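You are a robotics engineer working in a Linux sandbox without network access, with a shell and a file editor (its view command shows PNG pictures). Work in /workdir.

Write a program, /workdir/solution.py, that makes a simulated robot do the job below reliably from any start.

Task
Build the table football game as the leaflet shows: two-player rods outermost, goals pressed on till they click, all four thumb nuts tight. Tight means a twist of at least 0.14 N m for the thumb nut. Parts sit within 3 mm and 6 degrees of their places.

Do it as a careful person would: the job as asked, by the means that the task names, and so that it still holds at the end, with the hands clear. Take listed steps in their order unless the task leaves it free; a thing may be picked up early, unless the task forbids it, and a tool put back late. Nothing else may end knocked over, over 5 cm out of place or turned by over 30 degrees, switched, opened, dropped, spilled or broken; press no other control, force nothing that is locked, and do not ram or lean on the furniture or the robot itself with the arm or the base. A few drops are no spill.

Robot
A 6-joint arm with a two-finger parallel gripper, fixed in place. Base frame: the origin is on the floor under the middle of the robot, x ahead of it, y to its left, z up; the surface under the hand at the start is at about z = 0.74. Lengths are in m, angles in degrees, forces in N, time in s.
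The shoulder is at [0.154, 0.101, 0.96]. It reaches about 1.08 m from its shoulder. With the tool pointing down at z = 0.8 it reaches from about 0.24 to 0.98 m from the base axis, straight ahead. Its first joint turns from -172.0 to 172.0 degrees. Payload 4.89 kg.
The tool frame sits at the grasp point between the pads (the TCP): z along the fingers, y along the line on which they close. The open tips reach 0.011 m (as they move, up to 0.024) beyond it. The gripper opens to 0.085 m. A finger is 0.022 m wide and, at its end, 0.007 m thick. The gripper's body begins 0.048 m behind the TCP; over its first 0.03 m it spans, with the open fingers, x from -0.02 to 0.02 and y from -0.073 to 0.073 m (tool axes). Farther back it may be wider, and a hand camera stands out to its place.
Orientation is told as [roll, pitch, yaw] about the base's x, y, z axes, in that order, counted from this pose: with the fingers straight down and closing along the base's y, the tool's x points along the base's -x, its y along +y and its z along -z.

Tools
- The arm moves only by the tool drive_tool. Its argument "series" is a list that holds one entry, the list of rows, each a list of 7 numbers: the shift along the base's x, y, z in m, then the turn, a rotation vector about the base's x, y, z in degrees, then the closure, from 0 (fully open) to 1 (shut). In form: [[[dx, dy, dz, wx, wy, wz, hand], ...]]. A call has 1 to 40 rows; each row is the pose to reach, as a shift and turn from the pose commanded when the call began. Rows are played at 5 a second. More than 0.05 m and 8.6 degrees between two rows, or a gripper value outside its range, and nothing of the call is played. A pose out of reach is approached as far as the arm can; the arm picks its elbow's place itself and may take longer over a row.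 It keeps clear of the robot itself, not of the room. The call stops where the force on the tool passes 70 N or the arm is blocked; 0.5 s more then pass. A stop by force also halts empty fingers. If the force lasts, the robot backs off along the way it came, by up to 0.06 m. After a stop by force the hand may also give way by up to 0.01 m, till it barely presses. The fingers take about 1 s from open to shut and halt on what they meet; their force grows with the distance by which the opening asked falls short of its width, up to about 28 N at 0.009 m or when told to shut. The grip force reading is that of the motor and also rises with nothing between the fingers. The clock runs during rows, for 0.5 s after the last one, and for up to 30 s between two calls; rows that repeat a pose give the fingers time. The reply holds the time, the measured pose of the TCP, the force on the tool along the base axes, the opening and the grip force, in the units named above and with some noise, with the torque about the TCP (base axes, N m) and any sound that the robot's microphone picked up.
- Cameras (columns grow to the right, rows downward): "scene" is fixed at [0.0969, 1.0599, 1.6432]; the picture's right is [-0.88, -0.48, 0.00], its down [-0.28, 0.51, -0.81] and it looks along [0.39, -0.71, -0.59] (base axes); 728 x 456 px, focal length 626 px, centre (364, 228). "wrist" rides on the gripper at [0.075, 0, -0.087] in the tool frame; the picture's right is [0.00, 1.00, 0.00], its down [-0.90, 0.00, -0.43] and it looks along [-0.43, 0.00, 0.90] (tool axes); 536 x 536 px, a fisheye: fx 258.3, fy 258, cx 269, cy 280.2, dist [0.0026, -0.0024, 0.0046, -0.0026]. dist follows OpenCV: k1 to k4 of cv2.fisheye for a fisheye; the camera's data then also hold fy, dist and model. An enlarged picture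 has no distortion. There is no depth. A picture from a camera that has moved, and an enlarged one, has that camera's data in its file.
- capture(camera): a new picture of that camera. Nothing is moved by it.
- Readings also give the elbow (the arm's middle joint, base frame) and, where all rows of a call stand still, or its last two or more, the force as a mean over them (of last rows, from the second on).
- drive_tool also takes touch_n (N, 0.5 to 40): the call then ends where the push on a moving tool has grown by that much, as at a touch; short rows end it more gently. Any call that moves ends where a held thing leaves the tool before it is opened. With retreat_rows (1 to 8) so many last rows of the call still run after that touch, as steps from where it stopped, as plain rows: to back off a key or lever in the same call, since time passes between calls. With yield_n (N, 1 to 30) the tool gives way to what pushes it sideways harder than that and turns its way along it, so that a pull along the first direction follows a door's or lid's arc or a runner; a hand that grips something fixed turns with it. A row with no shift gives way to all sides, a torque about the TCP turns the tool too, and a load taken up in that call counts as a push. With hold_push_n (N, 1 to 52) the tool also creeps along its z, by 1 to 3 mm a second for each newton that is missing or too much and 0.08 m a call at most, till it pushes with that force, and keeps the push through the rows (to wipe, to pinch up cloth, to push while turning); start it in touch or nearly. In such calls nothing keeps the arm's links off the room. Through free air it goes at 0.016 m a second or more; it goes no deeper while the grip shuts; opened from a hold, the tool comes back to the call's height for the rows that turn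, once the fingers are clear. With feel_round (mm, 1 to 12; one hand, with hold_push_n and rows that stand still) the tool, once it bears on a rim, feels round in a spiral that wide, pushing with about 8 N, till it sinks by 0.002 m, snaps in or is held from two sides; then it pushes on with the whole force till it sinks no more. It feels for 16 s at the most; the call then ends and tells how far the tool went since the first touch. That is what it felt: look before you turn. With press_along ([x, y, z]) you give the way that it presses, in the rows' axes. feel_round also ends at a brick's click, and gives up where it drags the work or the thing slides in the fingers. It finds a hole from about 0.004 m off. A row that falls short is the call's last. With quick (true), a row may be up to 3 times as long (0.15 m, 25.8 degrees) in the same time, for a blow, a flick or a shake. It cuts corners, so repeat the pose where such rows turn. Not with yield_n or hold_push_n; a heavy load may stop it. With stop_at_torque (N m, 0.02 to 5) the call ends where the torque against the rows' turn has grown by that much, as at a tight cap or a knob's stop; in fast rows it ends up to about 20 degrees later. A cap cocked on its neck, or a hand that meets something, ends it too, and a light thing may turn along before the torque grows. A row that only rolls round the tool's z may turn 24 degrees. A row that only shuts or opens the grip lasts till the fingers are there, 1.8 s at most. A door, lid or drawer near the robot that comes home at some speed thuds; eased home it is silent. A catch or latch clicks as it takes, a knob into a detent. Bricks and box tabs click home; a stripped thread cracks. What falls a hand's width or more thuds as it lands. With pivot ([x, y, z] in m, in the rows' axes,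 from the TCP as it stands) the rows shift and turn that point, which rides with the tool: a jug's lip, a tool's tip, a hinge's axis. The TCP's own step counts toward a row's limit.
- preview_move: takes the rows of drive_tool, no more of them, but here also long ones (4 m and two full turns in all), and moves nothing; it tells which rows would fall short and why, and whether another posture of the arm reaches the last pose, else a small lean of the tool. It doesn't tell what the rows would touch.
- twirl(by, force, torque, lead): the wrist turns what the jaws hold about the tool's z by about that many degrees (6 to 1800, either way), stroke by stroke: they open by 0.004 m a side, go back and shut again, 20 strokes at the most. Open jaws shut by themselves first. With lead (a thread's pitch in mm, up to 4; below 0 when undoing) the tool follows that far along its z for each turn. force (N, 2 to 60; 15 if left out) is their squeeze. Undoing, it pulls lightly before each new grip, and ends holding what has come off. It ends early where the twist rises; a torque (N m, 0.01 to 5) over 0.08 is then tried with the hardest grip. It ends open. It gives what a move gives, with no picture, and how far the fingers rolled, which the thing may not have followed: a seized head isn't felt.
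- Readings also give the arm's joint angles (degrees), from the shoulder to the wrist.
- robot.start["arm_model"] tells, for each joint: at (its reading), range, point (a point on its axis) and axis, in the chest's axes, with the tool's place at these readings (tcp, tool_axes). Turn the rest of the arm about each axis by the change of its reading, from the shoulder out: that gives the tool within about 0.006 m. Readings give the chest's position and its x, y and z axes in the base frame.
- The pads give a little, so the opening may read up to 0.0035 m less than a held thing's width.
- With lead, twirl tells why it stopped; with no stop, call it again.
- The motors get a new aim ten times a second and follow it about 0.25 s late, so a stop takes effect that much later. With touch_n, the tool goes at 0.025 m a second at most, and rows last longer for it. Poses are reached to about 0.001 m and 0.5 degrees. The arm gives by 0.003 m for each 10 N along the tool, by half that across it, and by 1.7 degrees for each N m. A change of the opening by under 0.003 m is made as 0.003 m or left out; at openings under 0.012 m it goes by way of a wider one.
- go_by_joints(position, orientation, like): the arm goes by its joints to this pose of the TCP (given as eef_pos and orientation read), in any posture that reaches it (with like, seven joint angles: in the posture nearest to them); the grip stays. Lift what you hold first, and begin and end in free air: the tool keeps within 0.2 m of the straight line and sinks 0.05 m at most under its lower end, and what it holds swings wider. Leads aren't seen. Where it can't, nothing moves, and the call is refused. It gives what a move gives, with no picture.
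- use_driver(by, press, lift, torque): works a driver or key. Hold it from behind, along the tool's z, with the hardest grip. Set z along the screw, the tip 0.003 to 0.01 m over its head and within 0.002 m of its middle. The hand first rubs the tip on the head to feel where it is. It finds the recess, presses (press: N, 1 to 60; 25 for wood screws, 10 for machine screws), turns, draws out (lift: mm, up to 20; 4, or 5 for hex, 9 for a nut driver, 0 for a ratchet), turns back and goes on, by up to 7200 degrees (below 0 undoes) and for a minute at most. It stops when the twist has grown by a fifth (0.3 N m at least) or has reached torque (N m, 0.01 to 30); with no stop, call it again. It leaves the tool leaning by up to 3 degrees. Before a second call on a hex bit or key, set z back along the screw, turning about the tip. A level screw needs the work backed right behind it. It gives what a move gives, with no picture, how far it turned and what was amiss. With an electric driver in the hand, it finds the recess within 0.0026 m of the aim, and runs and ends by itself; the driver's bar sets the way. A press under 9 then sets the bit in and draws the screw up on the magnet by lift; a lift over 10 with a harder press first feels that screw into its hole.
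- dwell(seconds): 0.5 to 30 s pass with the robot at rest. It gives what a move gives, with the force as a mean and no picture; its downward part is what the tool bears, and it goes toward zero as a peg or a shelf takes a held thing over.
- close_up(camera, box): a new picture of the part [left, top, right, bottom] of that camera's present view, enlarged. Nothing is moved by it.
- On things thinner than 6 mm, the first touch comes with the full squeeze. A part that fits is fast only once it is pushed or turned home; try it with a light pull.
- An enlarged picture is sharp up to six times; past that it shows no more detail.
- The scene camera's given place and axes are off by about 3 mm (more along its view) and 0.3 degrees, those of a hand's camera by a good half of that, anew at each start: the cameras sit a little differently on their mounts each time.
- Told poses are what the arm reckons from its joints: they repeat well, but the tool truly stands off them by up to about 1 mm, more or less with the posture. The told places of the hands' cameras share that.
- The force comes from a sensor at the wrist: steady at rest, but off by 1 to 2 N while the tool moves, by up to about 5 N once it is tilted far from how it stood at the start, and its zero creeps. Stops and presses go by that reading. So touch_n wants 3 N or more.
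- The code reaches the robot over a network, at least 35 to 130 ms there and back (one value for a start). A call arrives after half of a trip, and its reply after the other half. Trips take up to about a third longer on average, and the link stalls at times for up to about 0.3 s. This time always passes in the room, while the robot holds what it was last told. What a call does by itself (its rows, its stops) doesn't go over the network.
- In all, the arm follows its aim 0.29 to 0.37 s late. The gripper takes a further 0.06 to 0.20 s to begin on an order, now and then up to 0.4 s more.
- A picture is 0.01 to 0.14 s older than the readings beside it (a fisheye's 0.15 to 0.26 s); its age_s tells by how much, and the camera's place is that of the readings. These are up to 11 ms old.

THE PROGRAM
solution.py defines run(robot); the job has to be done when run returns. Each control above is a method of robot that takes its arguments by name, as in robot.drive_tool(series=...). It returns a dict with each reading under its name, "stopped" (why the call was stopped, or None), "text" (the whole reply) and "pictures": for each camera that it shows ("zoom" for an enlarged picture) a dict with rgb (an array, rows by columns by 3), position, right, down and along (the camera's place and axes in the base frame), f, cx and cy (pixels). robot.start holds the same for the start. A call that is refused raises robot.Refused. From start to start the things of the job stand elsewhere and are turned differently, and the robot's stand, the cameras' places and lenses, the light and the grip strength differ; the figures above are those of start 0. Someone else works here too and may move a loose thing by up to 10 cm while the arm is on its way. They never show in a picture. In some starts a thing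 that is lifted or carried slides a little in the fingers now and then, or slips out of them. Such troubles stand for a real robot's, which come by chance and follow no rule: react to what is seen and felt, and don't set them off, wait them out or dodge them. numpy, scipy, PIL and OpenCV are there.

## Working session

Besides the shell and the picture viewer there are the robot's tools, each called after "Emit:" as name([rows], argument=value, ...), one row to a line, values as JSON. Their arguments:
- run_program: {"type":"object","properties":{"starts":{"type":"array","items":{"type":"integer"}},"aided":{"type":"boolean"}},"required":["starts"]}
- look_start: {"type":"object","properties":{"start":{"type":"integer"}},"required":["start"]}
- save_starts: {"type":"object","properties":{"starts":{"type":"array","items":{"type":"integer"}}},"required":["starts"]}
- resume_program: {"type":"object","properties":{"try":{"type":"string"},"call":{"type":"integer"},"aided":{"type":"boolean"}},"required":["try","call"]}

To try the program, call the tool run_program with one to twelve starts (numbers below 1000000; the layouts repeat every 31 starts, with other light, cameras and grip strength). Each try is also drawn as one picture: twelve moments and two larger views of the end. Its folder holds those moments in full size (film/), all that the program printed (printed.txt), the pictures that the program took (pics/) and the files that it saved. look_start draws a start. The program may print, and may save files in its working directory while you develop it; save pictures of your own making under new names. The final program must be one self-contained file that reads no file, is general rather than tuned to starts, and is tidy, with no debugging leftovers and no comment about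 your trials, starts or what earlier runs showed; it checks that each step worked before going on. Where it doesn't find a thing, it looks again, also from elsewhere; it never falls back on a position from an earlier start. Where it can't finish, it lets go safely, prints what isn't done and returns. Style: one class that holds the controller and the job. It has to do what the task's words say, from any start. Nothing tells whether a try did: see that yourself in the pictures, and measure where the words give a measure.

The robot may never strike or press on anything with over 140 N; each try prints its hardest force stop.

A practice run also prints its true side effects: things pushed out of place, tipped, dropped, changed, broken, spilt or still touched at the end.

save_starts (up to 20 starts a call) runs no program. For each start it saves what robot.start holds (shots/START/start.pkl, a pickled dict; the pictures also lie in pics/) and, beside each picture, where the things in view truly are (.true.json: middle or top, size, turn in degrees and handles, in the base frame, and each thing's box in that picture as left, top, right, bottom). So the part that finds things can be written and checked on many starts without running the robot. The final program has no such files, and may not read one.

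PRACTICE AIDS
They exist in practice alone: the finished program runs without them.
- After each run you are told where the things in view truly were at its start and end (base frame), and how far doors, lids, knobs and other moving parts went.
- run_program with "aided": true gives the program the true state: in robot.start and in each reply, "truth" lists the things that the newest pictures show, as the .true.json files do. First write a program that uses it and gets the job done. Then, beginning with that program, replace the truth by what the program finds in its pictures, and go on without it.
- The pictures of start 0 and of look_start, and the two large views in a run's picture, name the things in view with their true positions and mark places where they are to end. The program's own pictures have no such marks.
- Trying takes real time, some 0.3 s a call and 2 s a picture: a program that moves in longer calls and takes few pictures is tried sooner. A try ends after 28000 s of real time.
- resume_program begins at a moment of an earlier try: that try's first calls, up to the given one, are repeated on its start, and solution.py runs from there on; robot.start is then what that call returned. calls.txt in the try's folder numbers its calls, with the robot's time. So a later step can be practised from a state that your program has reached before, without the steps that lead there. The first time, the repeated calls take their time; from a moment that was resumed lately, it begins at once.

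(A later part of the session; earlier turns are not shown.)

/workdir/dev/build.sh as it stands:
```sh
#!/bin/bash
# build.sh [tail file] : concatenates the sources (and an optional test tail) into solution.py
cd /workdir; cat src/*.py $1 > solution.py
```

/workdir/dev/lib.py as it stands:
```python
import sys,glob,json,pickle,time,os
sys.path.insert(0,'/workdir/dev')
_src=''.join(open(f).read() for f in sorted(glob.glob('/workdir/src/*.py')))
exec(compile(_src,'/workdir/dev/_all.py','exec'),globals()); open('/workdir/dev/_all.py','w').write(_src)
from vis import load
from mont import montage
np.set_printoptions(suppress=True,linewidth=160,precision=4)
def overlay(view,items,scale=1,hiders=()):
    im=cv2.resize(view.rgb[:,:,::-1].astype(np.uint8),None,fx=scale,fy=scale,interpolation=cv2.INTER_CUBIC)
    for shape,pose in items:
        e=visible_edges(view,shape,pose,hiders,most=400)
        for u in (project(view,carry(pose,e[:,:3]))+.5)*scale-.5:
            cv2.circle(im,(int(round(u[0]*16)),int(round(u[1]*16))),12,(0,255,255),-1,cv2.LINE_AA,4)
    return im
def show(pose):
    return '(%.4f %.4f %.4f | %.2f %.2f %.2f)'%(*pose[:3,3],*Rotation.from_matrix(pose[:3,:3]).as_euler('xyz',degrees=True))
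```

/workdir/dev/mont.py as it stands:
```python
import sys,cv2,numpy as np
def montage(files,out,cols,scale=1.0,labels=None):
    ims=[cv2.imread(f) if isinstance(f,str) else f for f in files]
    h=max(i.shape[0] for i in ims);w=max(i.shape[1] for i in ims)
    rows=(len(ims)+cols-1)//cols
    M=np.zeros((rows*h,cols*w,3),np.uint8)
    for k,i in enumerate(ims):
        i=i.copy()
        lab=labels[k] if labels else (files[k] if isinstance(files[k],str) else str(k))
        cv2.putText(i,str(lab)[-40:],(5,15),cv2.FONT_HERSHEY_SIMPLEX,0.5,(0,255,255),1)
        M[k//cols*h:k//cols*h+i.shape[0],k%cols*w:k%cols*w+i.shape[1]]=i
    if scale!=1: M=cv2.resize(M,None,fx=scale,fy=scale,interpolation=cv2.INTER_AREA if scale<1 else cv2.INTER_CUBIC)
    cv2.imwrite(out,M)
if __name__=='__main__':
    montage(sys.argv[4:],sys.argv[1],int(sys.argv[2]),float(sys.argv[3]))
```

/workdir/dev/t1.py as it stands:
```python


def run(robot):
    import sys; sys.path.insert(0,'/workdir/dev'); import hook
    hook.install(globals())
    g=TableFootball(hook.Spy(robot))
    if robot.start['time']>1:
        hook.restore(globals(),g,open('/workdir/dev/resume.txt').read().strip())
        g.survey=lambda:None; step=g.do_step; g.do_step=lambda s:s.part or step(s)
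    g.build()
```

```bash
cd /workdir && sed -n 236,246p src/f_control.py; dev/build.sh dev/t1.py; ls runs | tail; ls dev/st runs/014_start*/state*; cd dev && time python mock.py ../runs/014_start0/state18.pkl ../runs/014_start2/state18.pkl 2>&1 | tail -30
```

```text
            raise Trouble('it has slid in the fingers')

    def sits(self, part, seat, view):
        """Whether the view shows the part in the seat."""
        goal = self.pitch.pose @ seat
        freedom = (1.5, 1.5, 1.5, 1, 3 if part.shape.slack else 1, 1) if part.shape.period else (1.5, 1.5, 0.7, *[0.3] * 3)
        pose, share, _ = fit([view], part.shape, goal, freedom, 4 * MM, self.known(part))
        distance, angle = apart(goal, pose)
        if share > 0.45:
            part.pose = pose
        return share > 0.45 and distance < 2.7 * MM and angle < 5
009_start8
009_start9
010_start1
011_start1
012_start1
013_start1
014_start0
014_start2
014_start3
014_start4
runs/014_start0/state18.pkl
runs/014_start2/state18.pkl
runs/014_start3/state18.pkl
runs/014_start4/state18.pkl

dev/st:
log.txt
state1.pkl
state10.pkl
state11.pkl
state13.pkl
state2.pkl
state3.pkl
state4.pkl
state5.pkl
state6.pkl
state7.pkl
state8.pkl
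state9.pkl
   collides (0.6320 -0.6088 0.8072 | 179.73 0.12 -12.51)
ball: there is no way to hold it
ball: there is no way to hold it
ball: there is no way to hold it
ball: there is no way to hold it
ball: there is no way to hold it
ball: there is no way to hold it
ball: there is no way to hold it
ball: there is no way to hold it
ball: there is no way to hold it
ball: there is no way to hold it
ball: there is no way to hold it
ball: there is no way to hold it
ball: giving up
Not done: ['ball']
../runs/014_start0/state18.pkl | 88s | 294 | calls | end wall lean 19 | aside 0.72,-0.42 | blue two-player rod lean 12 | top rail lean 10
   collides (0.6556 -0.4690 0.8069 | -179.53 -0.14 177.98)
   collides (0.6543 -0.5250 0.8074 | -179.97 -0.02 -1.95)
Not done: []
../runs/014_start2/state18.pkl | 8s | 298 | calls | thumb nut lean 10 | aside 0.60,-0.39 | blue two-player rod lean 22 | thumb nut lean 20 | aside 0.60,-0.39 | thumb nut lean 10 | aside 0.54,-0.18 | ball lean 20
real	1m38.600s
user	1m39.219s
sys	0m0.172s
```

```bash
cd /workdir && cat runs/014_start0/log.txt | grep -A30 correction | cut -c1-120 | head -32; cat dev/lib.py; ls runs/014_start0
```

```text
  correction (1.5 1.0 -1.9 | -0.02 0.03 -0.01) back 1.0195295954221928
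   board (661.9 -158.8 759.9 | -0.05 0.01 -89.86)
   leaflet (852.1 183.0 739.9 | 0.01 0.01 0.11)
   rod rack (648.3 169.6 741.9 | -0.07 0.00 93.88)
   wall rack (628.6 -619.8 739.9 | -0.00 -0.04 167.49)
   tray (780.9 361.5 738.2 | -0.00 0.07 0.26)
   peg board (595.0 658.5 740.4 | 0.01 0.16 0.26)
   red goal (356.3 270.8 740.3 | -0.05 -0.02 43.67)
   red three-player rod (653.9 94.5 789.1 | -0.72 0.61 -86.00)
   red two-player rod (650.6 144.7 788.9 | -1.00 0.42 -85.68)
   red score bar (652.8 385.5 740.4 | -0.01 0.01 -92.87)
   blue goal (666.6 311.3 740.0 | 0.00 -0.04 92.79)
   blue three-player rod (643.0 245.2 787.3 | -2.00 -1.41 -85.87)
   blue two-player rod (688.0 442.1 785.7 | 11.91 1.14 -91.48)
   blue score bar (483.6 428.3 740.3 | -0.02 -0.04 16.40)
   end wall (488.3 -129.0 740.2 | -0.04 0.10 156.01)
   end wall (975.5 -248.6 740.0 | -0.05 -0.08 7.79)
   side wall (643.9 -553.5 748.2 | -0.76 -0.01 167.52)
   side wall (631.8 -609.0 747.6 | 0.27 -0.12 167.49)
   top rail (619.7 -662.3 764.1 | -0.08 0.03 167.48)
   top rail (607.8 -714.3 764.3 | -0.13 0.02 167.57)
   ball (786.8 385.8 740.0 | 0.00 -0.00 0.00)
   ball (807.4 277.6 740.0 | 0.00 0.00 5.00)
   thumb nut (764.9 -387.6 740.1 | -0.06 0.02 -5.00)
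   thumb nut (810.4 -141.6 740.1 | -0.01 -0.04 -5.00)
   thumb nut (848.2 -436.0 740.1 | -0.02 -0.04 -7.50)
   thumb nut (858.5 -178.9 740.1 | -0.01 -0.05 0.00)
SAVED 18 cpu 28
> do_step end wall
> pick end wall 
#19 t63.4 drive 11 {'quick': True} [488.2, -129.4, 875.9] [0.0, -0.1, 66.1] F [0.37, -0.31, -0.23] T [0.02, 0.0, 0.02] w
import sys,glob,json,pickle,time,os
sys.path.insert(0,'/workdir/dev')
_src=''.join(open(f).read() for f in sorted(glob.glob('/workdir/src/*.py')))
exec(compile(_src,'/workdir/dev/_all.py','exec'),globals()); open('/workdir/dev/_all.py','w').write(_src)
from vis import load
from mont import montage
np.set_printoptions(suppress=True,linewidth=160,precision=4)
def overlay(view,items,scale=1,hiders=()):
    im=cv2.resize(view.rgb[:,:,::-1].astype(np.uint8),None,fx=scale,fy=scale,interpolation=cv2.INTER_CUBIC)
    for shape,pose in items:
        e=visible_edges(view,shape,pose,hiders,most=400)
        for u in (project(view,carry(pose,e[:,:3]))+.5)*scale-.5:
            cv2.circle(im,(int(round(u[0]*16)),int(round(u[1]*16))),12,(0,255,255),-1,cv2.LINE_AA,4)
    return im
def show(pose):
    return '(%.4f %.4f %.4f | %.2f %.2f %.2f)'%(*pose[:3,3],*Rotation.from_matrix(pose[:3,:3]).as_euler('xyz',degrees=True))
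calls.txt
film
film.png
log.txt
pics
printed.txt
solution.py
state18.pkl
```

View /workdir/start0/pics/000_scene.png

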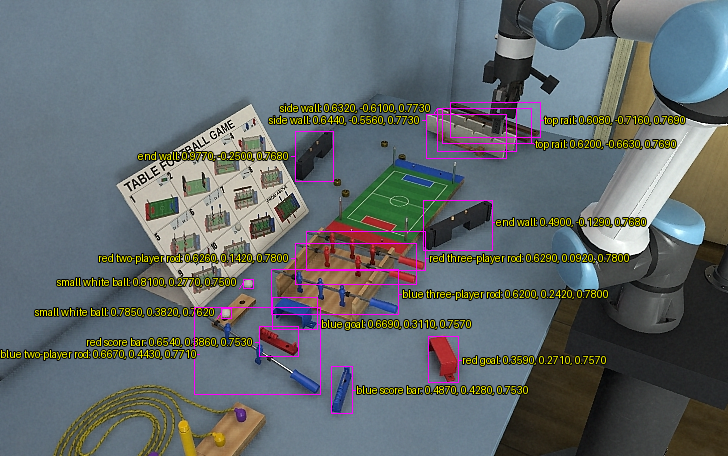

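Emit:
run_program(starts=[0,2])

```text
start 0: the program crashed; ended at 1400 s after 465 calls; force stops 0; side effects: none; picture: runs/015_start0/film.png
truly, at the start (base frame, m): end wall middle [0.977, -0.25, 0.768], turned 8.0 degrees; side wall middle [0.644, -0.556, 0.773], turned -13.0 degrees; top rail middle [0.62, -0.663, 0.769], turned -13.0 degrees; red score bar middle [0.654, 0.386, 0.753], turned 87.0 degrees; small white ball middle [0.81, 0.277, 0.75], turned 122.0 degrees; end wall middle [0.49, -0.129, 0.768], turned 156.0 degrees; side wall middle [0.632, -0.61, 0.773], turned -13.0 degrees; top rail middle [0.608, -0.716, 0.769], turned -13.0 degrees; blue score bar middle [0.487, 0.428, 0.753], turned -164.0 degrees; small white ball middle [0.785, 0.382, 0.762], turned -95.0 degrees; red two-player rod middle [0.626, 0.142, 0.78], turned -86.0 degrees; blue three-player rod middle [0.62, 0.242, 0.78], turned -86.0 degrees; red three-player rod middle [0.629, 0.092, 0.78], turned -86.0 degrees; blue two-player rod middle [0.667, 0.443, 0.771], turned -92.0 degrees; red goal middle [0.359, 0.271, 0.757], turned 43.0 degrees; blue goal middle [0.669, 0.311, 0.757], turned -88.0 degrees
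truly, at the end (base frame, m): end wall middle [0.664, -0.305, 0.788], turned 90.0 degrees; side wall middle [0.752, -0.159, 0.785], turned -90.0 degrees; top rail middle [0.752, -0.16, 0.815], turned 90.0 degrees; red score bar middle [0.654, 0.386, 0.753], turned 87.0 degrees; small white ball middle [0.81, 0.277, 0.75], turned 122.0 degrees; end wall middle [0.664, -0.014, 0.788], turned -90.0 degrees; side wall middle [0.576, -0.16, 0.785], turned 90.0 degrees; top rail middle [0.576, -0.16, 0.815], turned 90.0 degrees; blue score bar middle [0.487, 0.428, 0.753], turned -164.0 degrees; small white ball middle [0.785, 0.382, 0.762], turned -95.0 degrees; red two-player rod middle [0.639, -0.064, 0.793], turned -90.0 degrees; blue three-player rod middle [0.69, -0.128, 0.793], turned 90.0 degrees; red three-player rod middle [0.639, -0.192, 0.793], turned -90.0 degrees; blue two-player rod middle [0.689, -0.258, 0.793], turned 90.0 degrees; red goal middle [0.664, 0.014, 0.777], turned -90.0 degrees; blue goal middle [0.663, -0.333, 0.777], turned -90.0 degrees
blue goal: the fingers met something
blue goal: the fingers met something
blue goal: it has slid in the fingers
red three-player rod: the fingers met something
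red three-player rod: the fingers met something
blue three-player rod: it has left the fingers
blue two-player rod: it has slid in the fingers
blue two-player rod: it does not go in
thumb nut: it does not run down its thread
thumb nut: the board is not where it was
thumb nut: the board is not where it was
thumb nut: the board is not where it was
thumb nut: the board is not where it was
thumb nut: the board is not where it was
thumb nut: the board is not where it was
thumb nut: the board is not where it was
thumb nut: the board is not where it was
thumb nut: it does not run down its thread
thumb nut: giving up
Traceback (most recent call last):
  File "solution.py", line 1455, in run
    g.build()
    ~~~~~~~^^
  File "solution.py", line 1440, in build
    self.move(within_reach(shift(z=0.1) @ self.aim))
    ~~~~~~~~~^^^^^^^^^^^^^^^^^^^^^^^^^^^^^^^^^^^^^^^
  File "solution.py", line 957, in move
    return self.drive(path(self.aim, pose, stride, swing) + [pose] * rest, **options)
           ~~~~~~~~~~^^^^^^^^^^^^^^^^^^^^^^^^^^^^^^^^^^^^^^^^^^^^^^^^^^^^^^^^^^^^^^^^
  File "solution.py", line 951, in drive
    raise Trouble('it has left the fingers')
<run_path>.Trouble: it has left the fingers

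start 2: the program ran to its end; ended at 1158 s after 397 calls; force stops 0; side effects: none; picture: runs/015_start2/film.png
truly, at the start (base frame, m): end wall middle [0.581, -0.162, 0.768], turned 16.0 degrees; side wall middle [0.655, -0.468, 0.773], turned -2.0 degrees; top rail middle [0.651, -0.578, 0.769], turned -2.0 degrees; red score bar middle [0.798, 0.452, 0.753], turned 28.0 degrees; small white ball middle [0.584, 0.424, 0.75], turned 115.0 degrees; end wall middle [0.717, -0.36, 0.768], turned -97.0 degrees; side wall middle [0.653, -0.524, 0.773], turned -2.0 degrees; top rail middle [0.65, -0.632, 0.769], turned -2.0 degrees; blue score bar middle [0.703, 0.457, 0.753], turned -145.0 degrees; small white ball middle [0.818, 0.454, 0.75], turned -37.0 degrees; red two-player rod middle [0.747, 0.2, 0.78], turned -90.0 degrees; blue three-player rod middle [0.747, 0.3, 0.78], turned -90.0 degrees; red three-player rod middle [0.747, 0.15, 0.78], turned -90.0 degrees; blue two-player rod middle [0.915, 0.369, 0.771], turned 0.0 degrees; red goal middle [0.534, 0.266, 0.757], turned 66.0 degrees; blue goal middle [0.75, 0.365, 0.757], turned -87.0 degrees
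truly, at the end (base frame, m): end wall middle [0.764, 0.035, 0.788], turned -90.0 degrees; side wall middle [0.851, -0.11, 0.785], turned -90.0 degrees; top rail middle [0.851, -0.11, 0.815], turned -90.0 degrees; red score bar middle [0.798, 0.452, 0.753], turned 28.0 degrees; small white ball middle [0.584, 0.424, 0.75], turned 115.0 degrees; end wall middle [0.763, -0.254, 0.788], turned 90.0 degrees; side wall middle [0.675, -0.11, 0.785], turned 90.0 degrees; top rail middle [0.675, -0.111, 0.815], turned 90.0 degrees; blue score bar middle [0.703, 0.457, 0.753], turned -145.0 degrees; small white ball middle [0.818, 0.454, 0.75], turned -37.0 degrees; red two-player rod middle [0.738, -0.013, 0.793], turned -90.0 degrees; blue three-player rod middle [0.789, -0.078, 0.793], turned 90.0 degrees; red three-player rod middle [0.738, -0.141, 0.793], turned -90.0 degrees; blue two-player rod middle [0.79, -0.205, 0.793], turned 90.0 degrees; red goal middle [0.763, 0.064, 0.777], turned -90.0 degrees; blue goal middle [0.764, -0.283, 0.777], turned -90.0 degrees
end wall: it has slid in the fingers
blue goal: the fingers met something
red three-player rod: the fingers met something
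thumb nut: it does not go in
thumb nut: it does not go in
thumb nut: the board is not where it was
thumb nut: the board is not where it was
thumb nut: the board is not where it was
thumb nut: the board is not where it was
thumb nut: it has slid in the fingers
thumb nut: the board is not where it was
thumb nut: giving up
Not done: ['thumb nut', 'thumb nut', 'red score bar', 'blue score bar', 'ball', 'ball']
```

```bash
cd /workdir; grep -n -E "TROUBLE|^> (do_step|set_aside|recover)|SAVED|SEARCHED" runs/015_start0/log.txt | cut -c1-100 | awk '{printf "%s; ", $0}' | cut -c1-5000
```

```text
57:SAVED 18 cpu 26; 58:> do_step end wall; 106:SAVED 43 cpu 28; 107:> do_step end wall; 143:SAVED 60 cpu 31; 152:> set_aside; 164:> do_step side wall; 201:SAVED 89 cpu 37; 202:> do_step side wall; 239:SAVED 106 cpu 40; 240:> do_step red goal; 275:SAVED 121 cpu 42; 276:> do_step blue goal; 285:TROUBLE the fingers met something; 286:> recover; 288:> do_step blue goal; 297:TROUBLE the fingers met something; 298:> recover; 300:> do_step blue goal; 319:TROUBLE it has slid in the fingers; 320:> recover; 322:> do_step blue goal; 350:SAVED 152 cpu 46; 351:> do_step red three-player rod; 360:TROUBLE the fingers met something; 361:> recover; 363:> do_step red three-player rod; 372:TROUBLE the fingers met something; 373:> recover; 375:> do_step red three-player rod; 409:SAVED 177 cpu 50; 410:> do_step red two-player rod; 444:SAVED 192 cpu 52; 445:> do_step blue three-player rod; 456:TROUBLE it has left the fingers; 457:> recover; 463:   SEARCHED (641.8 243.5 789.9 | -0.81 -1.23 -85.89) share 0.78 n 543; 464:> do_step blue three-player rod; 500:SAVED 217 cpu 57; 501:> do_step blue two-player rod; 517:TROUBLE it has slid in the fingers; 518:> recover; 520:> do_step blue two-player rod; 546:TROUBLE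 it does not go in; 547:> recover; 549:> do_step blue two-player rod; 578:SAVED 251 cpu 62; 579:> do_step top rail; 613:SAVED 266 cpu 64; 614:> do_step top rail; 649:SAVED 282 cpu 67; 650:> do_step thumb nut; 687:SAVED 299 cpu 69; 688:> do_step thumb nut; 726:SAVED 317 cpu 70; 727:> do_step thumb nut; 758:TROUBLE it does not run down its thread; 759:> recover; 776:   SEARCHED (623.8 564.7 766.1 | 90.01 0.00 156.96) share 0.51 n 89; 777:> do_step thumb nut; 803:TROUBLE the board is not where it was; 804:> recover; 806:> do_step thumb nut; 824:TROUBLE the board is not where it was; 825:> recover; 827:> do_step thumb nut; 845:TROUBLE the board is not where it was; 846:> recover; 848:> do_step thumb nut; 849:> set_aside; 860:> do_step thumb nut; 886:TROUBLE the board is not where it was; 887:> recover; 889:> do_step thumb nut; 907:TROUBLE the board is not where it was; 908:> recover; 910:> do_step thumb nut; 928:TROUBLE the board is not where it was; 929:> recover; 931:> do_step thumb nut; 932:> set_aside; 944:> do_step thumb nut; 970:TROUBLE the board is not where it was; 971:> recover; 973:> do_step thumb nut; 991:TROUBLE the board is not where it was; 992:> recover; 994:> do_step thumb nut; 1016:TROUBLE it does not run down its thread; 1017:TROUBLE thumb nut: giving up; 1019:TROUBLE it has left the fingers; 
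```

View /workdir/runs/015_start0/film.png

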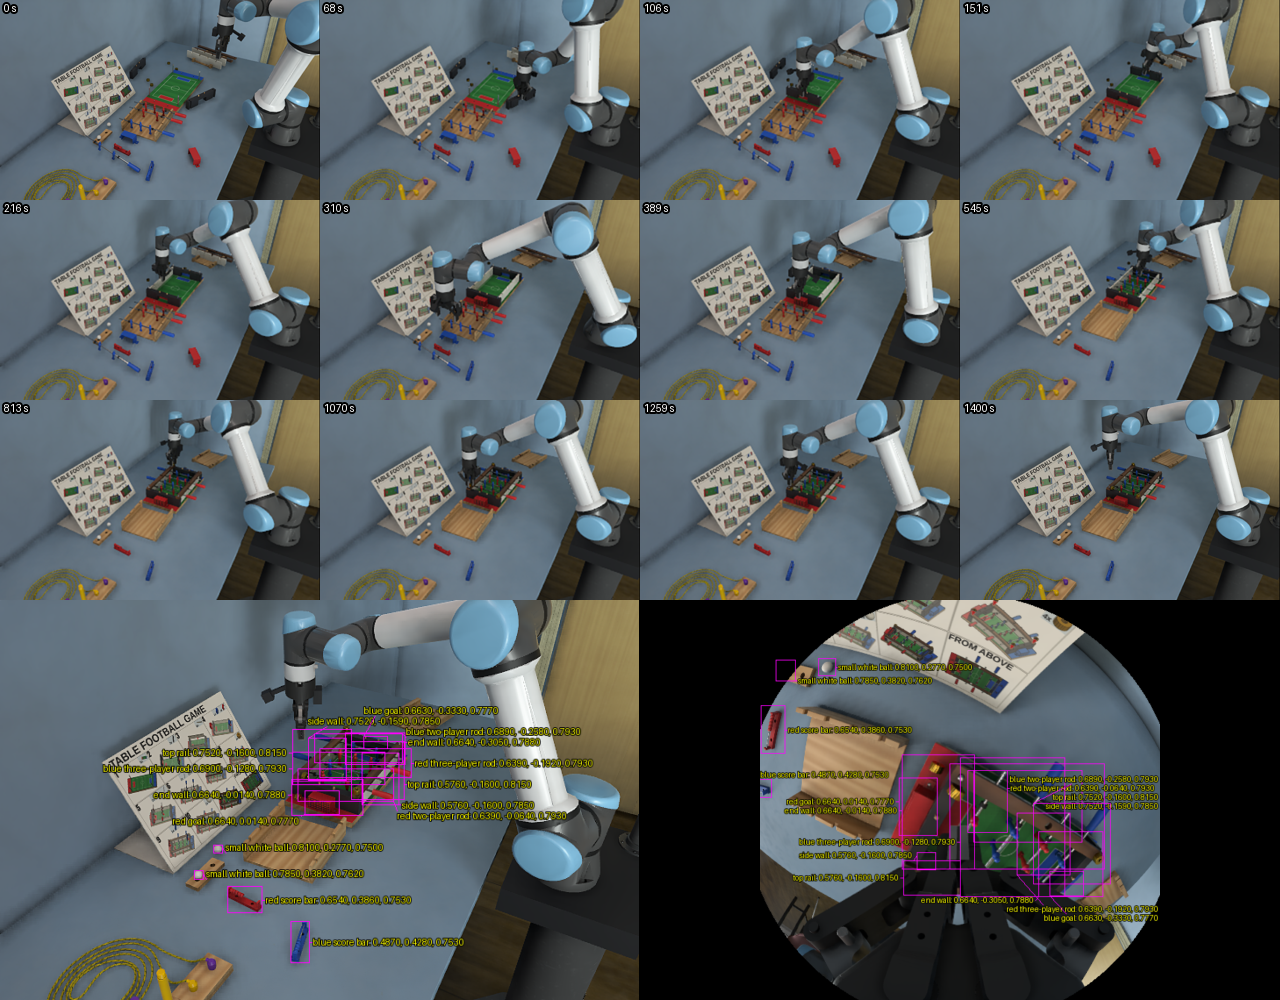

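```bash
cd /workdir && cat > dev/ln.sh <<'EOF'
#!/bin/bash
# ln.sh run from to [width]: compact log between line numbers
sed -n "$2,$3p" /workdir/runs/$1/log.txt | grep -v -E "capture|^> (measure_|locate|let_go|pick|fit_in|check|sits|lower)" | sed "s/, / /g; s/'//g; s/ drive / /; s/{quick: True}/q/; s/  */ /g; s/{touch_n: \([0-9]*\)}/t\1/; s/ g4[0-9]//; s/ g0//; s/STOP stopped in row/STOP/; s/: the force on.*//; s/ t[0-9]*\.[0-9] / /" | cut -c1-${4:-170}
EOF
chmod +x dev/ln.sh; dev/ln.sh 015_start0 276 322; echo ....; dev/ln.sh 015_start0 351 390;  echo ....; dev/ln.sh 015_start0 445 475
```

```text
> do_step blue goal
#122 11 q [666.9 311.8 848.4] [-0.1 0.2 -87.3] F [-0.05 -0.09 0.35] T [0.0 -0.04 0.0] w84.0 
 view 26
 found (667.9 311.1 739.6 | -0.02 0.05 92.23) share 0.81 n 367
#124 15 t7 [667.9 311.0 765.7] [0.0 -0.2 -87.8] F [0.0 -0.2 0.2] T [0.0 -0.02 0.0] w84.0 
#125 3 [668.1 311.0 850.7] [0.1 -0.2 -87.8] F [-0.2 -0.6 -0.5] T [0.06 -0.05 -0.02] w84.0 
TROUBLE the fingers met something
> recover
#126 6 [668.6 311.4 880.9] [0.1 -0.2 -87.8] F [0.2 -0.7 -0.4] T [0.08 0.03 -0.03] w84.0 
> do_step blue goal
#127 6 q [667.9 310.7 850.7] [0.0 -0.2 -87.8] F [0.35 -0.29 0.23] T [0.06 0.03 0.0] w84.0 
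 view 27
 found (667.8 310.8 739.5 | -0.04 0.07 92.40) share 0.79 n 363
#129 15 t7 [668.5 310.8 784.6] [-0.1 -0.2 -87.8] F [0.6 -0.2 1.9] T [0.01 0.06 0.0] w84.3 STOP 14
#130 3 [667.9 311.5 853.3] [0.1 -0.2 -87.8] F [0.3 -0.2 -0.1] T [0.01 0.05 -0.03] w84.0 
TROUBLE the fingers met something
> recover
#131 6 [667.4 311.4 883.0] [0.1 -0.2 -87.8] F [-0.1 -0.6 -0.1] T [0.07 -0.01 -0.02] w84.0 
> do_step blue goal
#132 6 q [667.6 311.2 852.9] [0.0 -0.2 -87.8] F [0.42 0.01 0.07] T [0.01 0.04 0.01] w84.0 
 view 28
 found (605.4 314.8 739.9 | -0.11 0.07 92.90) share 0.79 n 381
#134 8 q [605.3 315.3 853.6] [0.4 0.0 -86.9] F [0.1 -0.2 0.28] T [0.03 0.04 0.0] w84.0 
 view 29
 found (605.6 315.2 739.7 | -0.09 0.08 92.60) share 0.80 n 368
#136 15 t7 [605.6 315.6 768.6] [0.3 0.0 -87.4] F [-0.1 -0.4 0.2] T [0.04 -0.03 0.01] w84.0 
#137 2 [605.5 315.6 769.0] [0.2 -0.1 -87.4] F [0.02 -0.1 0.63] T [-0.04 -0.01 -0.01] w66.0 g28 
#138 22 q [663.1 -331.8 865.3] [-0.1 -0.3 -89.8] F [0.19 -0.34 0.19] T [0.04 0.02 0.01] w66.0 g28 
 view 30
TROUBLE it has slid in the fingers
> recover
#140 6 [662.6 -331.6 895.7] [-0.1 -0.2 -89.8] F [0.4 0.2 -0.7] T [-0.06 0.03 -0.03] w66.0 g28 
> do_step blue goal
....
> do_step red three-player rod
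#153 13 q [629.4 91.1 878.9] [0.5 0.7 4.2] F [-0.23 0.5 0.07] T [0.03 -0.02 0.0] w23.5 
 view 33
 found (653.7 94.7 792.2 | 0.33 0.61 -86.18) share 0.81 n 522
#155 14 t7 [628.4 93.0 801.6] [0.4 -0.3 3.7] F [-0.5 -0.1 0.2] T [0.0 -0.08 0.0] w23.5 
#156 3 [628.4 91.8 886.6] [0.4 -0.4 3.7] F [0.2 -0.1 -0.1] T [0.0 0.04 -0.03] w23.5 
TROUBLE the fingers met something
> recover
#157 6 [628.2 92.0 916.4] [0.4 -0.3 3.7] F [-0.1 -0.3 -0.2] T [0.01 -0.05 -0.03] w23.5 
> do_step red three-player rod
#158 6 q [628.2 92.0 886.5] [0.4 -0.3 3.7] F [0.19 -0.02 -0.28] T [-0.03 -0.04 0.0] w23.5 
 view 34
 found (653.4 94.7 793.5 | 0.87 -0.03 -86.22) share 0.80 n 540
#160 15 t7 [628.7 93.1 805.3] [0.2 -0.9 3.7] F [0.0 -0.1 0.5] T [-0.01 -0.01 0.01] w23.5 
#161 3 [627.4 92.5 891.0] [0.2 -1.0 3.6] F [0.2 -0.1 -0.2] T [-0.01 0.01 0.0] w23.5 
TROUBLE the fingers met something
> recover
#162 6 [627.2 92.6 920.9] [0.2 -0.9 3.7] F [0.1 -0.3 -0.4] T [0.02 0.01 -0.02] w23.5 
> do_step red three-player rod
#163 6 q [627.3 92.6 890.5] [0.2 -0.9 3.7] F [0.16 0.0 -0.06] T [-0.11 -0.02 -0.01] w23.5 
 view 35
 found (653.1 94.9 793.2 | 0.72 0.48 -86.18) share 0.80 n 561
#165 15 t7 [627.8 92.7 806.8] [0.2 -0.9 3.7] F [-0.1 -0.3 0.4] T [0.03 -0.01 0.01] w23.5 
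#166 2 [627.8 92.5 806.9] [0.7 -0.7 3.7] F [0.12 -0.25 0.18] T [0.07 0.05 0.0] w6.1 g26 
#167 14 q [637.5 -190.7 884.2] [-0.3 0.1 0.0] F [0.06 -0.63 -0.31] T [-0.03 -0.04 -0.01] w6.1 g26 
 view 36
 held (-25.0 0.5 14.4 | -179.86 0.50 -90.04) share 0.82 n 308
....
> do_step blue three-player rod
#193 12 q [622.4 246.4 888.4] [-1.2 2.2 3.8] F [-0.33 0.35 0.04] T [0.03 -0.06 0.01] w24.1 
 view 41
 found (643.3 244.6 790.3 | -0.36 0.31 -86.11) share 0.82 n 554
#195 15 t7 [618.4 242.7 806.1] [0.2 0.4 3.9] F [-0.4 -0.4 0.1] T [0.05 -0.08 0.02] w24.1 
#196 2 [618.4 242.7 806.1] [0.2 0.4 3.9] F [-0.28 -0.48 0.07] T [0.03 -0.08 0.01] w6.1 g26 
#197 17 q [620.1 230.8 901.5] [0.3 0.2 -2.3] F [0.0 -0.1 0.1] T [0.01 0.0 -0.02] w0.0 g22 STOP 7: the held thing left the tool; the commanded pose is 
TROUBLE it has left the fingers
> recover
#198 6 [619.8 230.7 931.2] [0.2 0.2 -2.4] F [-0.3 -0.5 -0.2] T [0.03 -0.06 -0.02] w0.0 g22 
> search_for 
#199 8 q [684.3 235.7 960.1] [0.0 -0.3 9.1] F [0.21 -0.15 0.04] T [-0.03 -0.11 -0.01] w84.7 
 view 42
 SEARCHED (641.8 243.5 789.9 | -0.81 -1.23 -85.89) share 0.78 n 543
> do_step blue three-player rod
#201 10 q [617.1 243.3 890.3] [-1.4 0.6 3.7] F [0.03 -0.41 -0.19] T [0.06 -0.02 0.01] w24.1 
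 view 43
 found (641.4 243.8 790.8 | -0.33 0.16 -85.99) share 0.82 n 552
#203 15 t7 [617.0 241.9 806.1] [0.1 0.4 3.7] F [-0.1 -0.7 0.2] T [0.08 -0.04 0.0] w24.1 
#204 2 [617.0 241.9 806.2] [0.1 0.3 3.7] F [-0.23 -0.37 0.21] T [0.03 -0.04 0.03] w6.1 g26 
#205 17 q [677.2 -70.9 901.2] [-0.1 -0.1 -152.3] F [0.1 0.1 -0.2] T [-0.04 0.03 -0.03] w6.1 g26 
#206 7 q [688.0 -127.4 886.5] [0.0 -0.1 180.0] F [-0.08 -0.26 -0.26] T [0.0 -0.04 0.02] w6.1 g26 
```

```bash
cd /workdir && dev/ln.sh 015_start0 501 578; echo ....; dev/ln.sh 015_start0 650 826 190
```

```text
> do_step blue two-player rod
#218 13 q [654.2 397.1 885.8] [3.7 -10.5 -15.1] F [0.1 -0.8 0.0] T [0.12 -0.02 0.01] w24.1 
#219 6 q [652.0 440.5 880.9] [1.5 -12.2 -2.1] F [-0.06 -0.4 0.12] T [0.06 -0.05 0.01] w24.1 
 view 46
 found (688.0 442.9 786.4 | 12.20 -1.09 -91.92) share 0.86 n 565
#221 15 t7 [670.5 444.0 797.5] [-1.0 -12.2 -1.6] F [0.3 -0.2 -0.1] T [0.01 0.03 0.0] w24.1 
#222 2 [670.6 444.0 797.5] [-0.9 -12.3 -1.6] F [0.24 -0.18 0.0] T [-0.02 0.05 -0.01] w6.1 g26 
#223 18 q [677.0 -201.8 900.7] [0.3 0.8 -167.3] F [-0.1 0.1 -0.4] T [-0.03 -0.02 -0.01] w6.1 g26 
#224 6 q [676.8 -255.4 885.0] [0.1 -0.1 -179.9] F [0.15 -0.21 -0.13] T [-0.01 0.02 0.0] w6.1 g26 
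 view 47
TROUBLE it has slid in the fingers
> recover
#226 6 [676.9 -255.2 915.4] [0.1 -0.1 -179.9] F [0.6 -0.2 -0.8] T [0.01 0.09 -0.03] w6.1 g26 
> do_step blue two-player rod
#227 8 q [676.6 -256.2 880.0] [-0.8 3.6 -179.9] F [0.19 -0.34 -0.45] T [-0.03 -0.03 -0.02] w6.1 g26 
 view 48
 held (-15.3 -0.4 7.6 | -176.07 -0.61 -89.91) share 0.75 n 310
 board (662.1 -158.7 760.3 | -0.16 0.05 -90.01) share 0.94 n 291
#229 17 t7 [677.3 -254.8 823.8] [-0.6 3.7 -179.8] F [-0.09 -0.4 0.82] T [0.05 0.18 -0.01] w6.1 g26 
> wiggle 
#230 18 [677.6 -254.8 823.4] [-0.8 3.7 179.8] F [0.17 -0.41 -0.05] T [0.08 0.07 -0.02] w6.1 g26 
#231 4 [677.3 -254.8 821.5] [-0.8 3.6 179.8] F [0.46 -0.23 0.87] T [0.04 0.13 -0.02] w5.4 g26 
#232 4 [677.4 -254.6 819.7] [-0.8 3.5 179.8] F [0.18 -0.4 1.15] T [0.04 0.17 -0.01] w5.4 g26 
> wiggle 
#233 18 [677.5 -254.5 819.4] [-0.7 3.8 179.9] F [-0.03 -0.4 -0.1] T [0.04 0.03 -0.01] w5.4 g26 
#234 4 [677.3 -254.9 818.1] [-0.7 3.6 179.9] F [0.23 -0.11 2.85] T [0.04 0.18 -0.01] w5.4 g26 
> wiggle 
#235 18 [677.2 -255.2 818.1] [-0.7 3.7 179.8] F [-0.38 -0.93 2.65] T [0.02 0.02 -0.01] w5.4 g25 
> wiggle 
#236 18 [676.8 -255.2 818.1] [-0.7 3.8 179.8] F [-0.14 -0.16 3.19] T [-0.05 0.06 0.04] w5.4 g26 
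> wiggle 
#237 18 [676.8 -255.1 818.1] [-0.7 3.8 179.9] F [-0.46 -0.39 3.04] T [-0.01 0.02 0.0] w5.4 g26 
> wiggle 
#238 18 [677.2 -255.4 818.0] [-0.6 3.9 180.0] F [-0.39 -0.78 2.77] T [-0.06 0.05 0.0] w5.4 g26 
TROUBLE it does not go in
> recover
#239 6 [676.9 -254.6 846.1] [-0.7 3.9 179.9] F [0.0 -0.2 -0.9] T [0.03 0.0 -0.03] w5.4 g26 
> do_step blue two-player rod
#240 9 q [677.0 -254.8 880.1] [-0.7 3.9 179.9] F [0.21 -0.4 -0.6] T [0.04 0.05 -0.03] w5.4 g26 
 view 49
 held (-15.4 -0.2 8.2 | -173.69 -0.78 -90.03) share 0.71 n 312
 board (662.1 -158.9 760.1 | -0.15 0.03 -89.97) share 0.93 n 291
#242 17 t7 [677.2 -254.9 824.8] [-0.8 6.2 179.9] F [0.14 -0.33 -0.2] T [0.02 0.04 0.01] w5.4 g26 
#243 4 [677.4 -255.0 822.7] [-0.8 6.2 179.9] F [0.16 -0.48 -0.24] T [0.05 0.0 0.0] w5.4 g26 
#244 4 [677.2 -255.1 820.3] [-0.8 5.9 179.9] F [0.42 -0.41 1.59] T [0.05 0.25 0.01] w5.4 g26 
> wiggle 
#245 18 [677.3 -255.6 820.6] [-0.9 6.1 179.9] F [0.15 0.06 0.77] T [0.0 0.14 -0.02] w5.4 g26 
#246 4 [677.2 -255.5 818.2] [-0.9 6.0 179.9] F [0.55 -0.14 1.53] T [0.0 0.28 -0.01] w5.4 g26 
> wiggle 
#247 18 [677.1 -255.4 817.7] [-0.9 6.0 179.9] F [-0.14 0.09 -0.12] T [-0.01 -0.08 -0.01] w5.4 g26 
#248 4 [677.1 -255.5 817.7] [-0.9 6.0 179.9] F [-0.64 0.51 4.2] T [-0.06 -0.01 -0.02] w5.4 g26 
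 bears at 4.9
#249 2 [677.1 -255.4 817.7] [-0.9 6.0 179.9] F [-0.22 0.06 0.03] T [-0.02 -0.07 -0.02] w16.0 
#250 6 [669.6 -256.6 885.8] [-0.9 6.0 179.9] F [-0.2 0.2 -0.5] T [-0.03 -0.03 -0.04] w16.0 
 view 50
 board (662.2 -158.5 760.1 | -0.13 0.02 -89.98) share 0.92 n 303
 off (-0.5 -0.3 0.1 | -0.23 -1.19 0.10) share 0.69 n 508 True
SAVED 251 cpu 62
....
> do_step thumb nut
#283 12 q [858.1 -179.0 851.0] [-0.1 0.3 -75.2] F [0.33 0.06 -0.01] T [-0.09 -0.01 0.0] w38.4 
 view 57
 found (858.9 -179.2 740.2 | 0.00 0.00 0.00) share 0.91 n 95
#285 15 t7 [859.4 -179.6 766.1] [-0.1 -0.2 -74.7] F [0.1 -0.4 -0.1] T [0.06 0.02 0.0] w38.4 
#286 2 [859.4 -179.6 766.1] [-0.1 -0.2 -74.7] F [0.1 -0.26 0.19] T [0.01 0.06 0.01] w20.7 g27 
#287 15 q [751.4 -304.3 865.5] [0.0 0.1 -29.8] F [0.4 0.0 0.2] T [-0.01 0.05 -0.01] w20.7 g28 
 view 58
 held (0.6 -0.0 25.6 | 180.00 0.01 105.00) share 0.89 n 62
 board (662.3 -158.5 760.4 | -0.07 0.02 -90.02) share 0.94 n 316
#289 7 t7 [751.3 -304.4 855.7] [0.0 0.1 -29.8] F [0.2 -0.07 0.25] T [-0.03 -0.02 0.01] w20.7 g28 
#290 4 [751.5 -304.1 853.8] [0.0 0.2 -29.8] F [-0.35 -0.16 0.23] T [0.01 0.0 0.01] w20.7 g28 
#291 4 [751.0 -304.0 852.0] [0.0 0.1 -29.8] F [-0.24 0.18 2.58] T [0.03 0.02 0.0] w20.7 g27 
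 bears at 6.1
> tighten
#292 twirl {by: 150 force: 15 torque: 0.25 lead: 1.0} [751.3 -304.1 850.8] [-0.2 -0.1 -179.9] F [-0.17 0.07 0.85] T [0.0 0.01 0.0] w32.0 fingers rolled: 150.0 strokes: 2
#293 1 [749.8 -303.5 850.6] [0.3 0.2 -179.9] F [-0.3 -0.1 0.4] T [0.02 -0.06 -0.01] w32.0 
#294 twirl {by: 1800 force: 15 torque: 0.25 lead: 1.0} [750.8 -304.1 847.5] [-0.1 -0.6 170.3] F [0.27 0.23 0.41] T [0.0 -0.04 -0.02] w32.0 fingers rolled: 910.0 strokes: 6
#295 twirl {by: 1800 force: 15 torque: 0.25 lead: 1.0} [751.0 -304.3 844.6] [-0.9 -0.2 170.5] F [0.12 0.19 0.62] T [-0.05 -0.01 0.0] w32.0 fingers rolled: 900.0 strokes: 6
#296 twirl {by: 1800 force: 15 torque: 0.25 lead: 1.0} [751.2 -304.2 844.8] [-0.1 0.8 -75.0] F [-0.12 -0.1 0.47] T [-0.02 -0.08 -0.01] w31.6 STOP the twist at the wrist rose to the torque as
#297 2 [751.2 -304.2 844.8] [-0.1 0.8 -75.0] F [-0.1 -0.1 0.48] T [0.0 -0.03 -0.01] w31.6 
#298 6 [751.5 -304.6 914.8] [-0.1 0.8 -75.0] F [0.4 -0.1 -0.3] T [0.01 0.05 -0.02] w31.6 
 view 59
 board (662.2 -158.9 760.0 | -0.07 -0.03 -89.94) share 0.79 n 257
 off (0.1 -0.2 0.6 | -0.04 0.04 -0.00) share 0.95 n 73 True
SAVED 299 cpu 69
> do_step thumb nut
#300 11 q [847.5 -435.9 851.3] [0.1 0.2 -76.1] F [0.35 -0.26 0.5] T [-0.02 -0.02 0.01] w37.7 
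 view 60
 found (848.1 -436.6 740.3 | 0.00 0.00 0.00) share 0.93 n 94
#302 15 t7 [848.3 -436.3 766.8] [0.2 -0.2 -75.3] F [0.1 -0.2 1.0] T [0.02 0.01 0.01] w37.7 
#303 2 [848.3 -436.2 766.9] [0.2 -0.2 -75.3] F [0.4 -0.14 0.84] T [0.02 0.09 0.01] w19.0 g27 
#304 20 q [574.2 -13.7 866.5] [0.0 0.0 -30.1] F [0.0 -0.1 0.2] T [0.01 0.0 0.0] w19.0 g28 
 view 61
 held (-0.2 -0.2 26.4 | 179.99 0.01 105.00) share 0.86 n 63
 board (662.0 -158.4 761.1 | -0.06 0.02 -89.85) share 1.00 n 111
#306 6 t7 [574.5 -13.4 856.8] [0.0 0.0 -30.1] F [0.36 -0.17 0.51] T [-0.03 0.04 -0.01] w19.0 g28 
#307 4 [574.4 -13.3 854.8] [0.0 0.0 -30.1] F [0.14 0.03 0.12] T [-0.03 0.03 0.0] w19.0 g28 
#308 4 [574.5 -13.7 852.9] [-0.1 0.0 -30.1] F [-1.06 -0.33 1.18] T [-0.04 0.0 0.0] w19.0 g28 
#309 4 [574.5 -13.7 852.9] [0.0 0.0 -30.1] F [-1.59 0.13 5.73] T [-0.02 -0.02 0.0] w19.0 g28 
 bears at 5.2
> tighten
#310 twirl {by: 150 force: 15 torque: 0.25 lead: 1.0} [575.0 -13.7 852.5] [-0.1 0.2 -59.9] F [0.06 -0.06 0.32] T [0.02 0.0 -0.02] w29.6 fingers rolled: 150.0 strokes: 3
#311 1 [575.0 -13.7 852.5] [-0.1 0.2 -59.9] F [0.1 0.4 0.2] T [-0.08 0.01 -0.03] w29.6 
#312 twirl {by: 1800 force: 15 torque: 0.25 lead: 1.0} [575.2 -14.1 850.0] [-0.8 -0.6 -169.9] F [0.05 0.11 0.44] T [-0.03 -0.04 -0.02] w31.6 fingers rolled: 1010.0 strokes: 7
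#313 twirl {by: 1800 force: 15 torque: 0.25 lead: 1.0} [575.4 -14.4 848.2] [-1.5 -0.5 -170.2] F [0.04 0.05 0.34] T [0.0 -0.02 0.0] w31.6 fingers rolled: 900.0 strokes: 6
#314 twirl {by: 1800 force: 15 torque: 0.25 lead: 1.0} [575.3 -14.2 848.1] [0.0 1.3 -55.6] F [0.17 0.17 0.5] T [-0.05 0.03 -0.01] w29.6 STOP the twist at the wrist rose to the torque asked f
#315 2 [575.3 -14.2 848.1] [0.0 1.3 -55.6] F [0.12 0.2 0.54] T [-0.03 0.0 -0.02] w29.6 
#316 6 [575.8 -15.8 918.3] [0.1 1.3 -55.6] F [-0.1 -0.2 0.1] T [0.03 -0.02 -0.04] w29.6 
 view 62
 board (661.4 -157.9 761.5 | 0.02 0.14 -89.83) share 0.99 n 137
 off (0.4 0.7 0.0 | 0.03 -0.03 0.00) share 0.72 n 18 True
SAVED 317 cpu 70
> do_step thumb nut
#318 15 q [765.3 -387.7 851.2] [-0.2 0.0 -72.2] F [0.12 -0.1 0.72] T [-0.06 -0.05 -0.01] w37.7 
 view 63
 found (765.3 -387.6 740.2 | 0.00 0.00 0.00) share 0.91 n 94
#320 15 t7 [765.0 -387.5 766.4] [0.2 0.2 -75.0] F [0.1 0.0 0.5] T [-0.04 0.0 0.0] w37.7 
#321 2 [765.0 -387.5 766.8] [0.2 0.1 -75.0] F [0.18 0.08 1.0] T [-0.05 0.02 0.0] w19.7 g28 
#322 18 q [745.4 -13.9 866.6] [0.2 0.3 -30.2] F [-0.1 0.3 0.6] T [-0.06 -0.02 0.0] w19.7 g28 
 view 64
 held (-0.6 0.1 26.4 | -179.98 0.02 105.00) share 0.92 n 62
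 board (664.6 -157.5 762.4 | 0.02 0.13 -89.91) share 0.70 n 240
#324 6 t7 [746.1 -14.3 856.7] [-0.1 -0.2 -30.7] F [-0.32 0.36 0.58] T [0.0 -0.09 0.01] w19.7 g28 
#325 4 [746.3 -14.2 854.6] [-0.1 -0.2 -30.7] F [0.06 0.38 0.66] T [-0.1 0.01 0.0] w19.7 g28 
#326 4 [746.4 -14.3 854.0] [-0.1 -0.2 -30.7] F [-0.86 0.57 3.5] T [-0.08 -0.04 -0.01] w19.7 g28 
 bears at 4.5
> tighten
#327 twirl {by: 150 force: 15 torque: 0.25 lead: 1.0} [747.0 -15.1 852.6] [0.0 0.2 -40.4] F [-0.06 0.31 1.11] T [-0.02 0.0 -0.01] w0.0 g22 STOP the grip shut on nothing fingers rolled: 130.0
#328 1 [747.0 -15.1 852.6] [0.0 0.2 -40.4] F [-0.2 0.3 0.9] T [-0.05 -0.04 -0.01] w0.0 g22 
#329 twirl {by: 1800 force: 15 torque: 0.25 lead: 1.0} [747.0 -15.1 852.6] [0.0 0.2 -40.4] F [-0.06 0.38 0.94] T [-0.08 -0.03 -0.02] w0.0 g23 STOP the jaws are shut and hold nothing fingers 
#330 twirl {by: 1800 force: 15 torque: 0.25 lead: 1.0} [747.0 -15.1 852.6] [0.0 0.2 -40.4] F [-0.07 0.37 0.96] T [-0.06 -0.02 -0.01] w0.0 g22 STOP the jaws are shut and hold nothing fingers 
#331 twirl {by: 1800 force: 15 torque: 0.25 lead: 1.0} [747.0 -15.1 852.6] [0.0 0.2 -40.4] F [-0.05 0.33 0.95] T [-0.12 0.01 -0.02] w0.0 g22 STOP the jaws are shut and hold nothing fingers r
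#332 twirl {by: 1800 force: 15 torque: 0.25 lead: 1.0} [747.0 -15.1 852.6] [0.0 0.2 -40.4] F [-0.05 0.33 0.96] T [-0.1 -0.04 -0.01] w0.0 g22 STOP the jaws are shut and hold nothing fingers r
#333 twirl {by: 1800 force: 15 torque: 0.25 lead: 1.0} [747.0 -15.1 852.6] [0.0 0.2 -40.4] F [-0.09 0.38 0.95] T [-0.1 -0.01 -0.02] w0.0 g22 STOP the jaws are shut and hold nothing fingers r
#334 twirl {by: 1800 force: 15 torque: 0.25 lead: 1.0} [747.0 -15.1 852.6] [0.0 0.2 -40.4] F [-0.06 0.37 0.94] T [-0.09 -0.02 -0.01] w0.0 g22 STOP the jaws are shut and hold nothing fingers 
TROUBLE it does not run down its thread
> recover
#335 6 [746.9 -14.4 883.1] [0.0 0.2 -40.4] F [0.4 -0.2 0.4] T [0.01 0.04 -0.03] w0.0 g22 
> search_for 
#336 9 q [786.3 -23.7 960.0] [0.2 0.0 -13.2] F [-0.26 0.48 0.81] T [-0.1 -0.06 -0.03] w85.3 
 view 65
#338 14 q [750.1 24.5 1040.4] [-0.1 -0.3 86.6] F [0.2 0.4 0.44] T [-0.06 0.06 -0.02] w85.3 
 view 66
#340 12 q [735.7 -35.2 1040.1] [0.0 0.0 -70.5] F [-0.6 0.5 0.4] T [-0.09 -0.08 -0.03] w85.3 
#341 8 q [731.6 -51.5 1040.1] [0.0 -0.1 -113.3] F [0.1 0.12 0.29] T [-0.04 0.01 -0.01] w85.3 
 view 67
#343 12 q [698.0 349.8 1039.9] [-0.1 0.1 44.9] F [0.1 -0.4 0.5] T [0.03 -0.02 -0.01] w85.3 
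#344 12 q [687.8 574.9 1009.7] [-0.1 -0.2 127.8] F [0.07 0.49 0.54] T [-0.09 0.01 -0.01] w85.3 
 view 68
 SEARCHED (623.8 564.7 766.1 | 90.01 0.00 156.96) share 0.51 n 89
> do_step thumb nut
#346 28 q [719.8 -419.8 851.2] [0.0 0.5 45.3] F [0.25 0.07 0.53] T [-0.01 -0.05 0.0] w38.4 
 view 69
 found (719.4 -420.8 740.3 | 0.00 0.00 0.00) share 0.89 n 94
#348 15 t7 [719.5 -420.9 766.3] [-0.1 0.1 44.8] F [-0.1 0.2 0.3] T [-0.04 -0.02 0.0] w38.4 
#349 2 [719.5 -420.9 766.5] [-0.2 0.1 44.8] F [-0.09 0.32 0.47] T [-0.07 -0.02 0.0] w20.7 g28 
#350 18 q [742.8 -16.4 865.1] [0.1 0.1 0.2] F [0.1 0.4 0.5] T [-0.08 0.01 -0.02] w20.7 g28 
 view 70
 held (0.5 0.5 26.1 | 179.96 -0.06 -135.00) share 0.83 n 63
#352 15 q [700.2 -175.7 1040.4] [-0.1 -0.1 -26.5] F [-0.34 -0.15 0.11] T [-0.09 -0.02 -0.02] w20.7 g27 
 view 71
#354 13 q [683.1 -121.5 1039.7] [0.0 0.2 63.0] F [-0.04 0.24 0.61] T [-0.03 -0.03 -0.02] w20.7 g28 
 view 72
#356 13 q [649.7 -187.4 1040.0] [0.0 -0.2 -101.5] F [0.9 0.3 -0.1] T [-0.08 0.13 -0.02] w20.7 g27 
#357 5 q [647.1 -193.1 1039.7] [0.0 -0.4 -116.4] F [0.33 0.64 0.06] T [-0.1 0.04 -0.02] w20.7 g28 
 view 73
TROUBLE the board is not where it was
> recover
#359 6 [646.5 -193.7 1070.2] [0.0 -0.4 -116.4] F [-0.3 0.3 0.1] T [-0.06 -0.05 -0.04] w20.7 g28 
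> do_step thumb nut
#360 20 q [743.4 -17.6 864.8] [-0.1 0.1 0.0] F [-0.1 0.5 0.3] T [-0.07 -0.04 0.0] w20.7 g28 
 view 74
 held (0.9 0.5 26.0 | 179.92 -0.10 -135.00) share 0.84 n 63
#362 15 q [700.0 -175.6 1040.1] [0.0 0.0 -26.6] F [-0.11 -0.14 0.53] T [-0.08 -0.05 -0.03] w20.7 g28 
 view 75
#364 13 q [682.4 -121.9 1039.5] [0.3 0.2 63.3] F [0.26 0.39 0.31] T [-0.07 0.01 -0.02] w20.7 g28 
 view 76
#366 14 q [649.6 -187.4 1039.6] [0.0 0.1 -102.6] F [0.0 0.5 0.7] T [-0.09 0.01 -0.03] w20.7 g28 
#367 5 q [646.9 -193.0 1040.2] [0.0 0.0 -116.5] F [0.12 0.58 0.19] T [-0.11 0.04 -0.04] w20.7 g29 
 view 77
TROUBLE the board is not where it was
> recover
#369 6 [646.7 -193.0 1070.4] [0.0 0.0 -116.4] F [-0.1 0.0 -0.2] T [-0.04 -0.03 -0.05] w20.7 g28 
```

```bash
cd /workdir && cat dev/mont.py | head -20; python - <<'EOF'
import cv2,numpy as np
ims=[cv2.imread('/workdir/runs/015_start0/v%03d.jpg'%n) for n in (48,61,62,64)]
print([None if i is None else i.shape for i in ims])
ims=[i[30:800,40:820] for i in ims]
cv2.imwrite('/workdir/dev/a.png',np.vstack([np.hstack(ims[:2]),np.hstack(ims[2:])]))
EOF
```

```text
import sys,cv2,numpy as np
def montage(files,out,cols,scale=1.0,labels=None):
    ims=[cv2.imread(f) if isinstance(f,str) else f for f in files]
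    h=max(i.shape[0] for i in ims);w=max(i.shape[1] for i in ims)
    rows=(len(ims)+cols-1)//cols
    M=np.zeros((rows*h,cols*w,3),np.uint8)
    for k,i in enumerate(ims):
        i=i.copy()
        lab=labels[k] if labels else (files[k] if isinstance(files[k],str) else str(k))
        cv2.putText(i,str(lab)[-40:],(5,15),cv2.FONT_HERSHEY_SIMPLEX,0.5,(0,255,255),1)
        M[k//cols*h:k//cols*h+i.shape[0],k%cols*w:k%cols*w+i.shape[1]]=i
    if scale!=1: M=cv2.resize(M,None,fx=scale,fy=scale,interpolation=cv2.INTER_AREA if scale<1 else cv2.INTER_CUBIC)
    cv2.imwrite(out,M)
if __name__=='__main__':
    montage(sys.argv[4:],sys.argv[1],int(sys.argv[2]),float(sys.argv[3]))
[(858, 858, 3), (858, 858, 3), (858, 858, 3), (858, 858, 3)]
```

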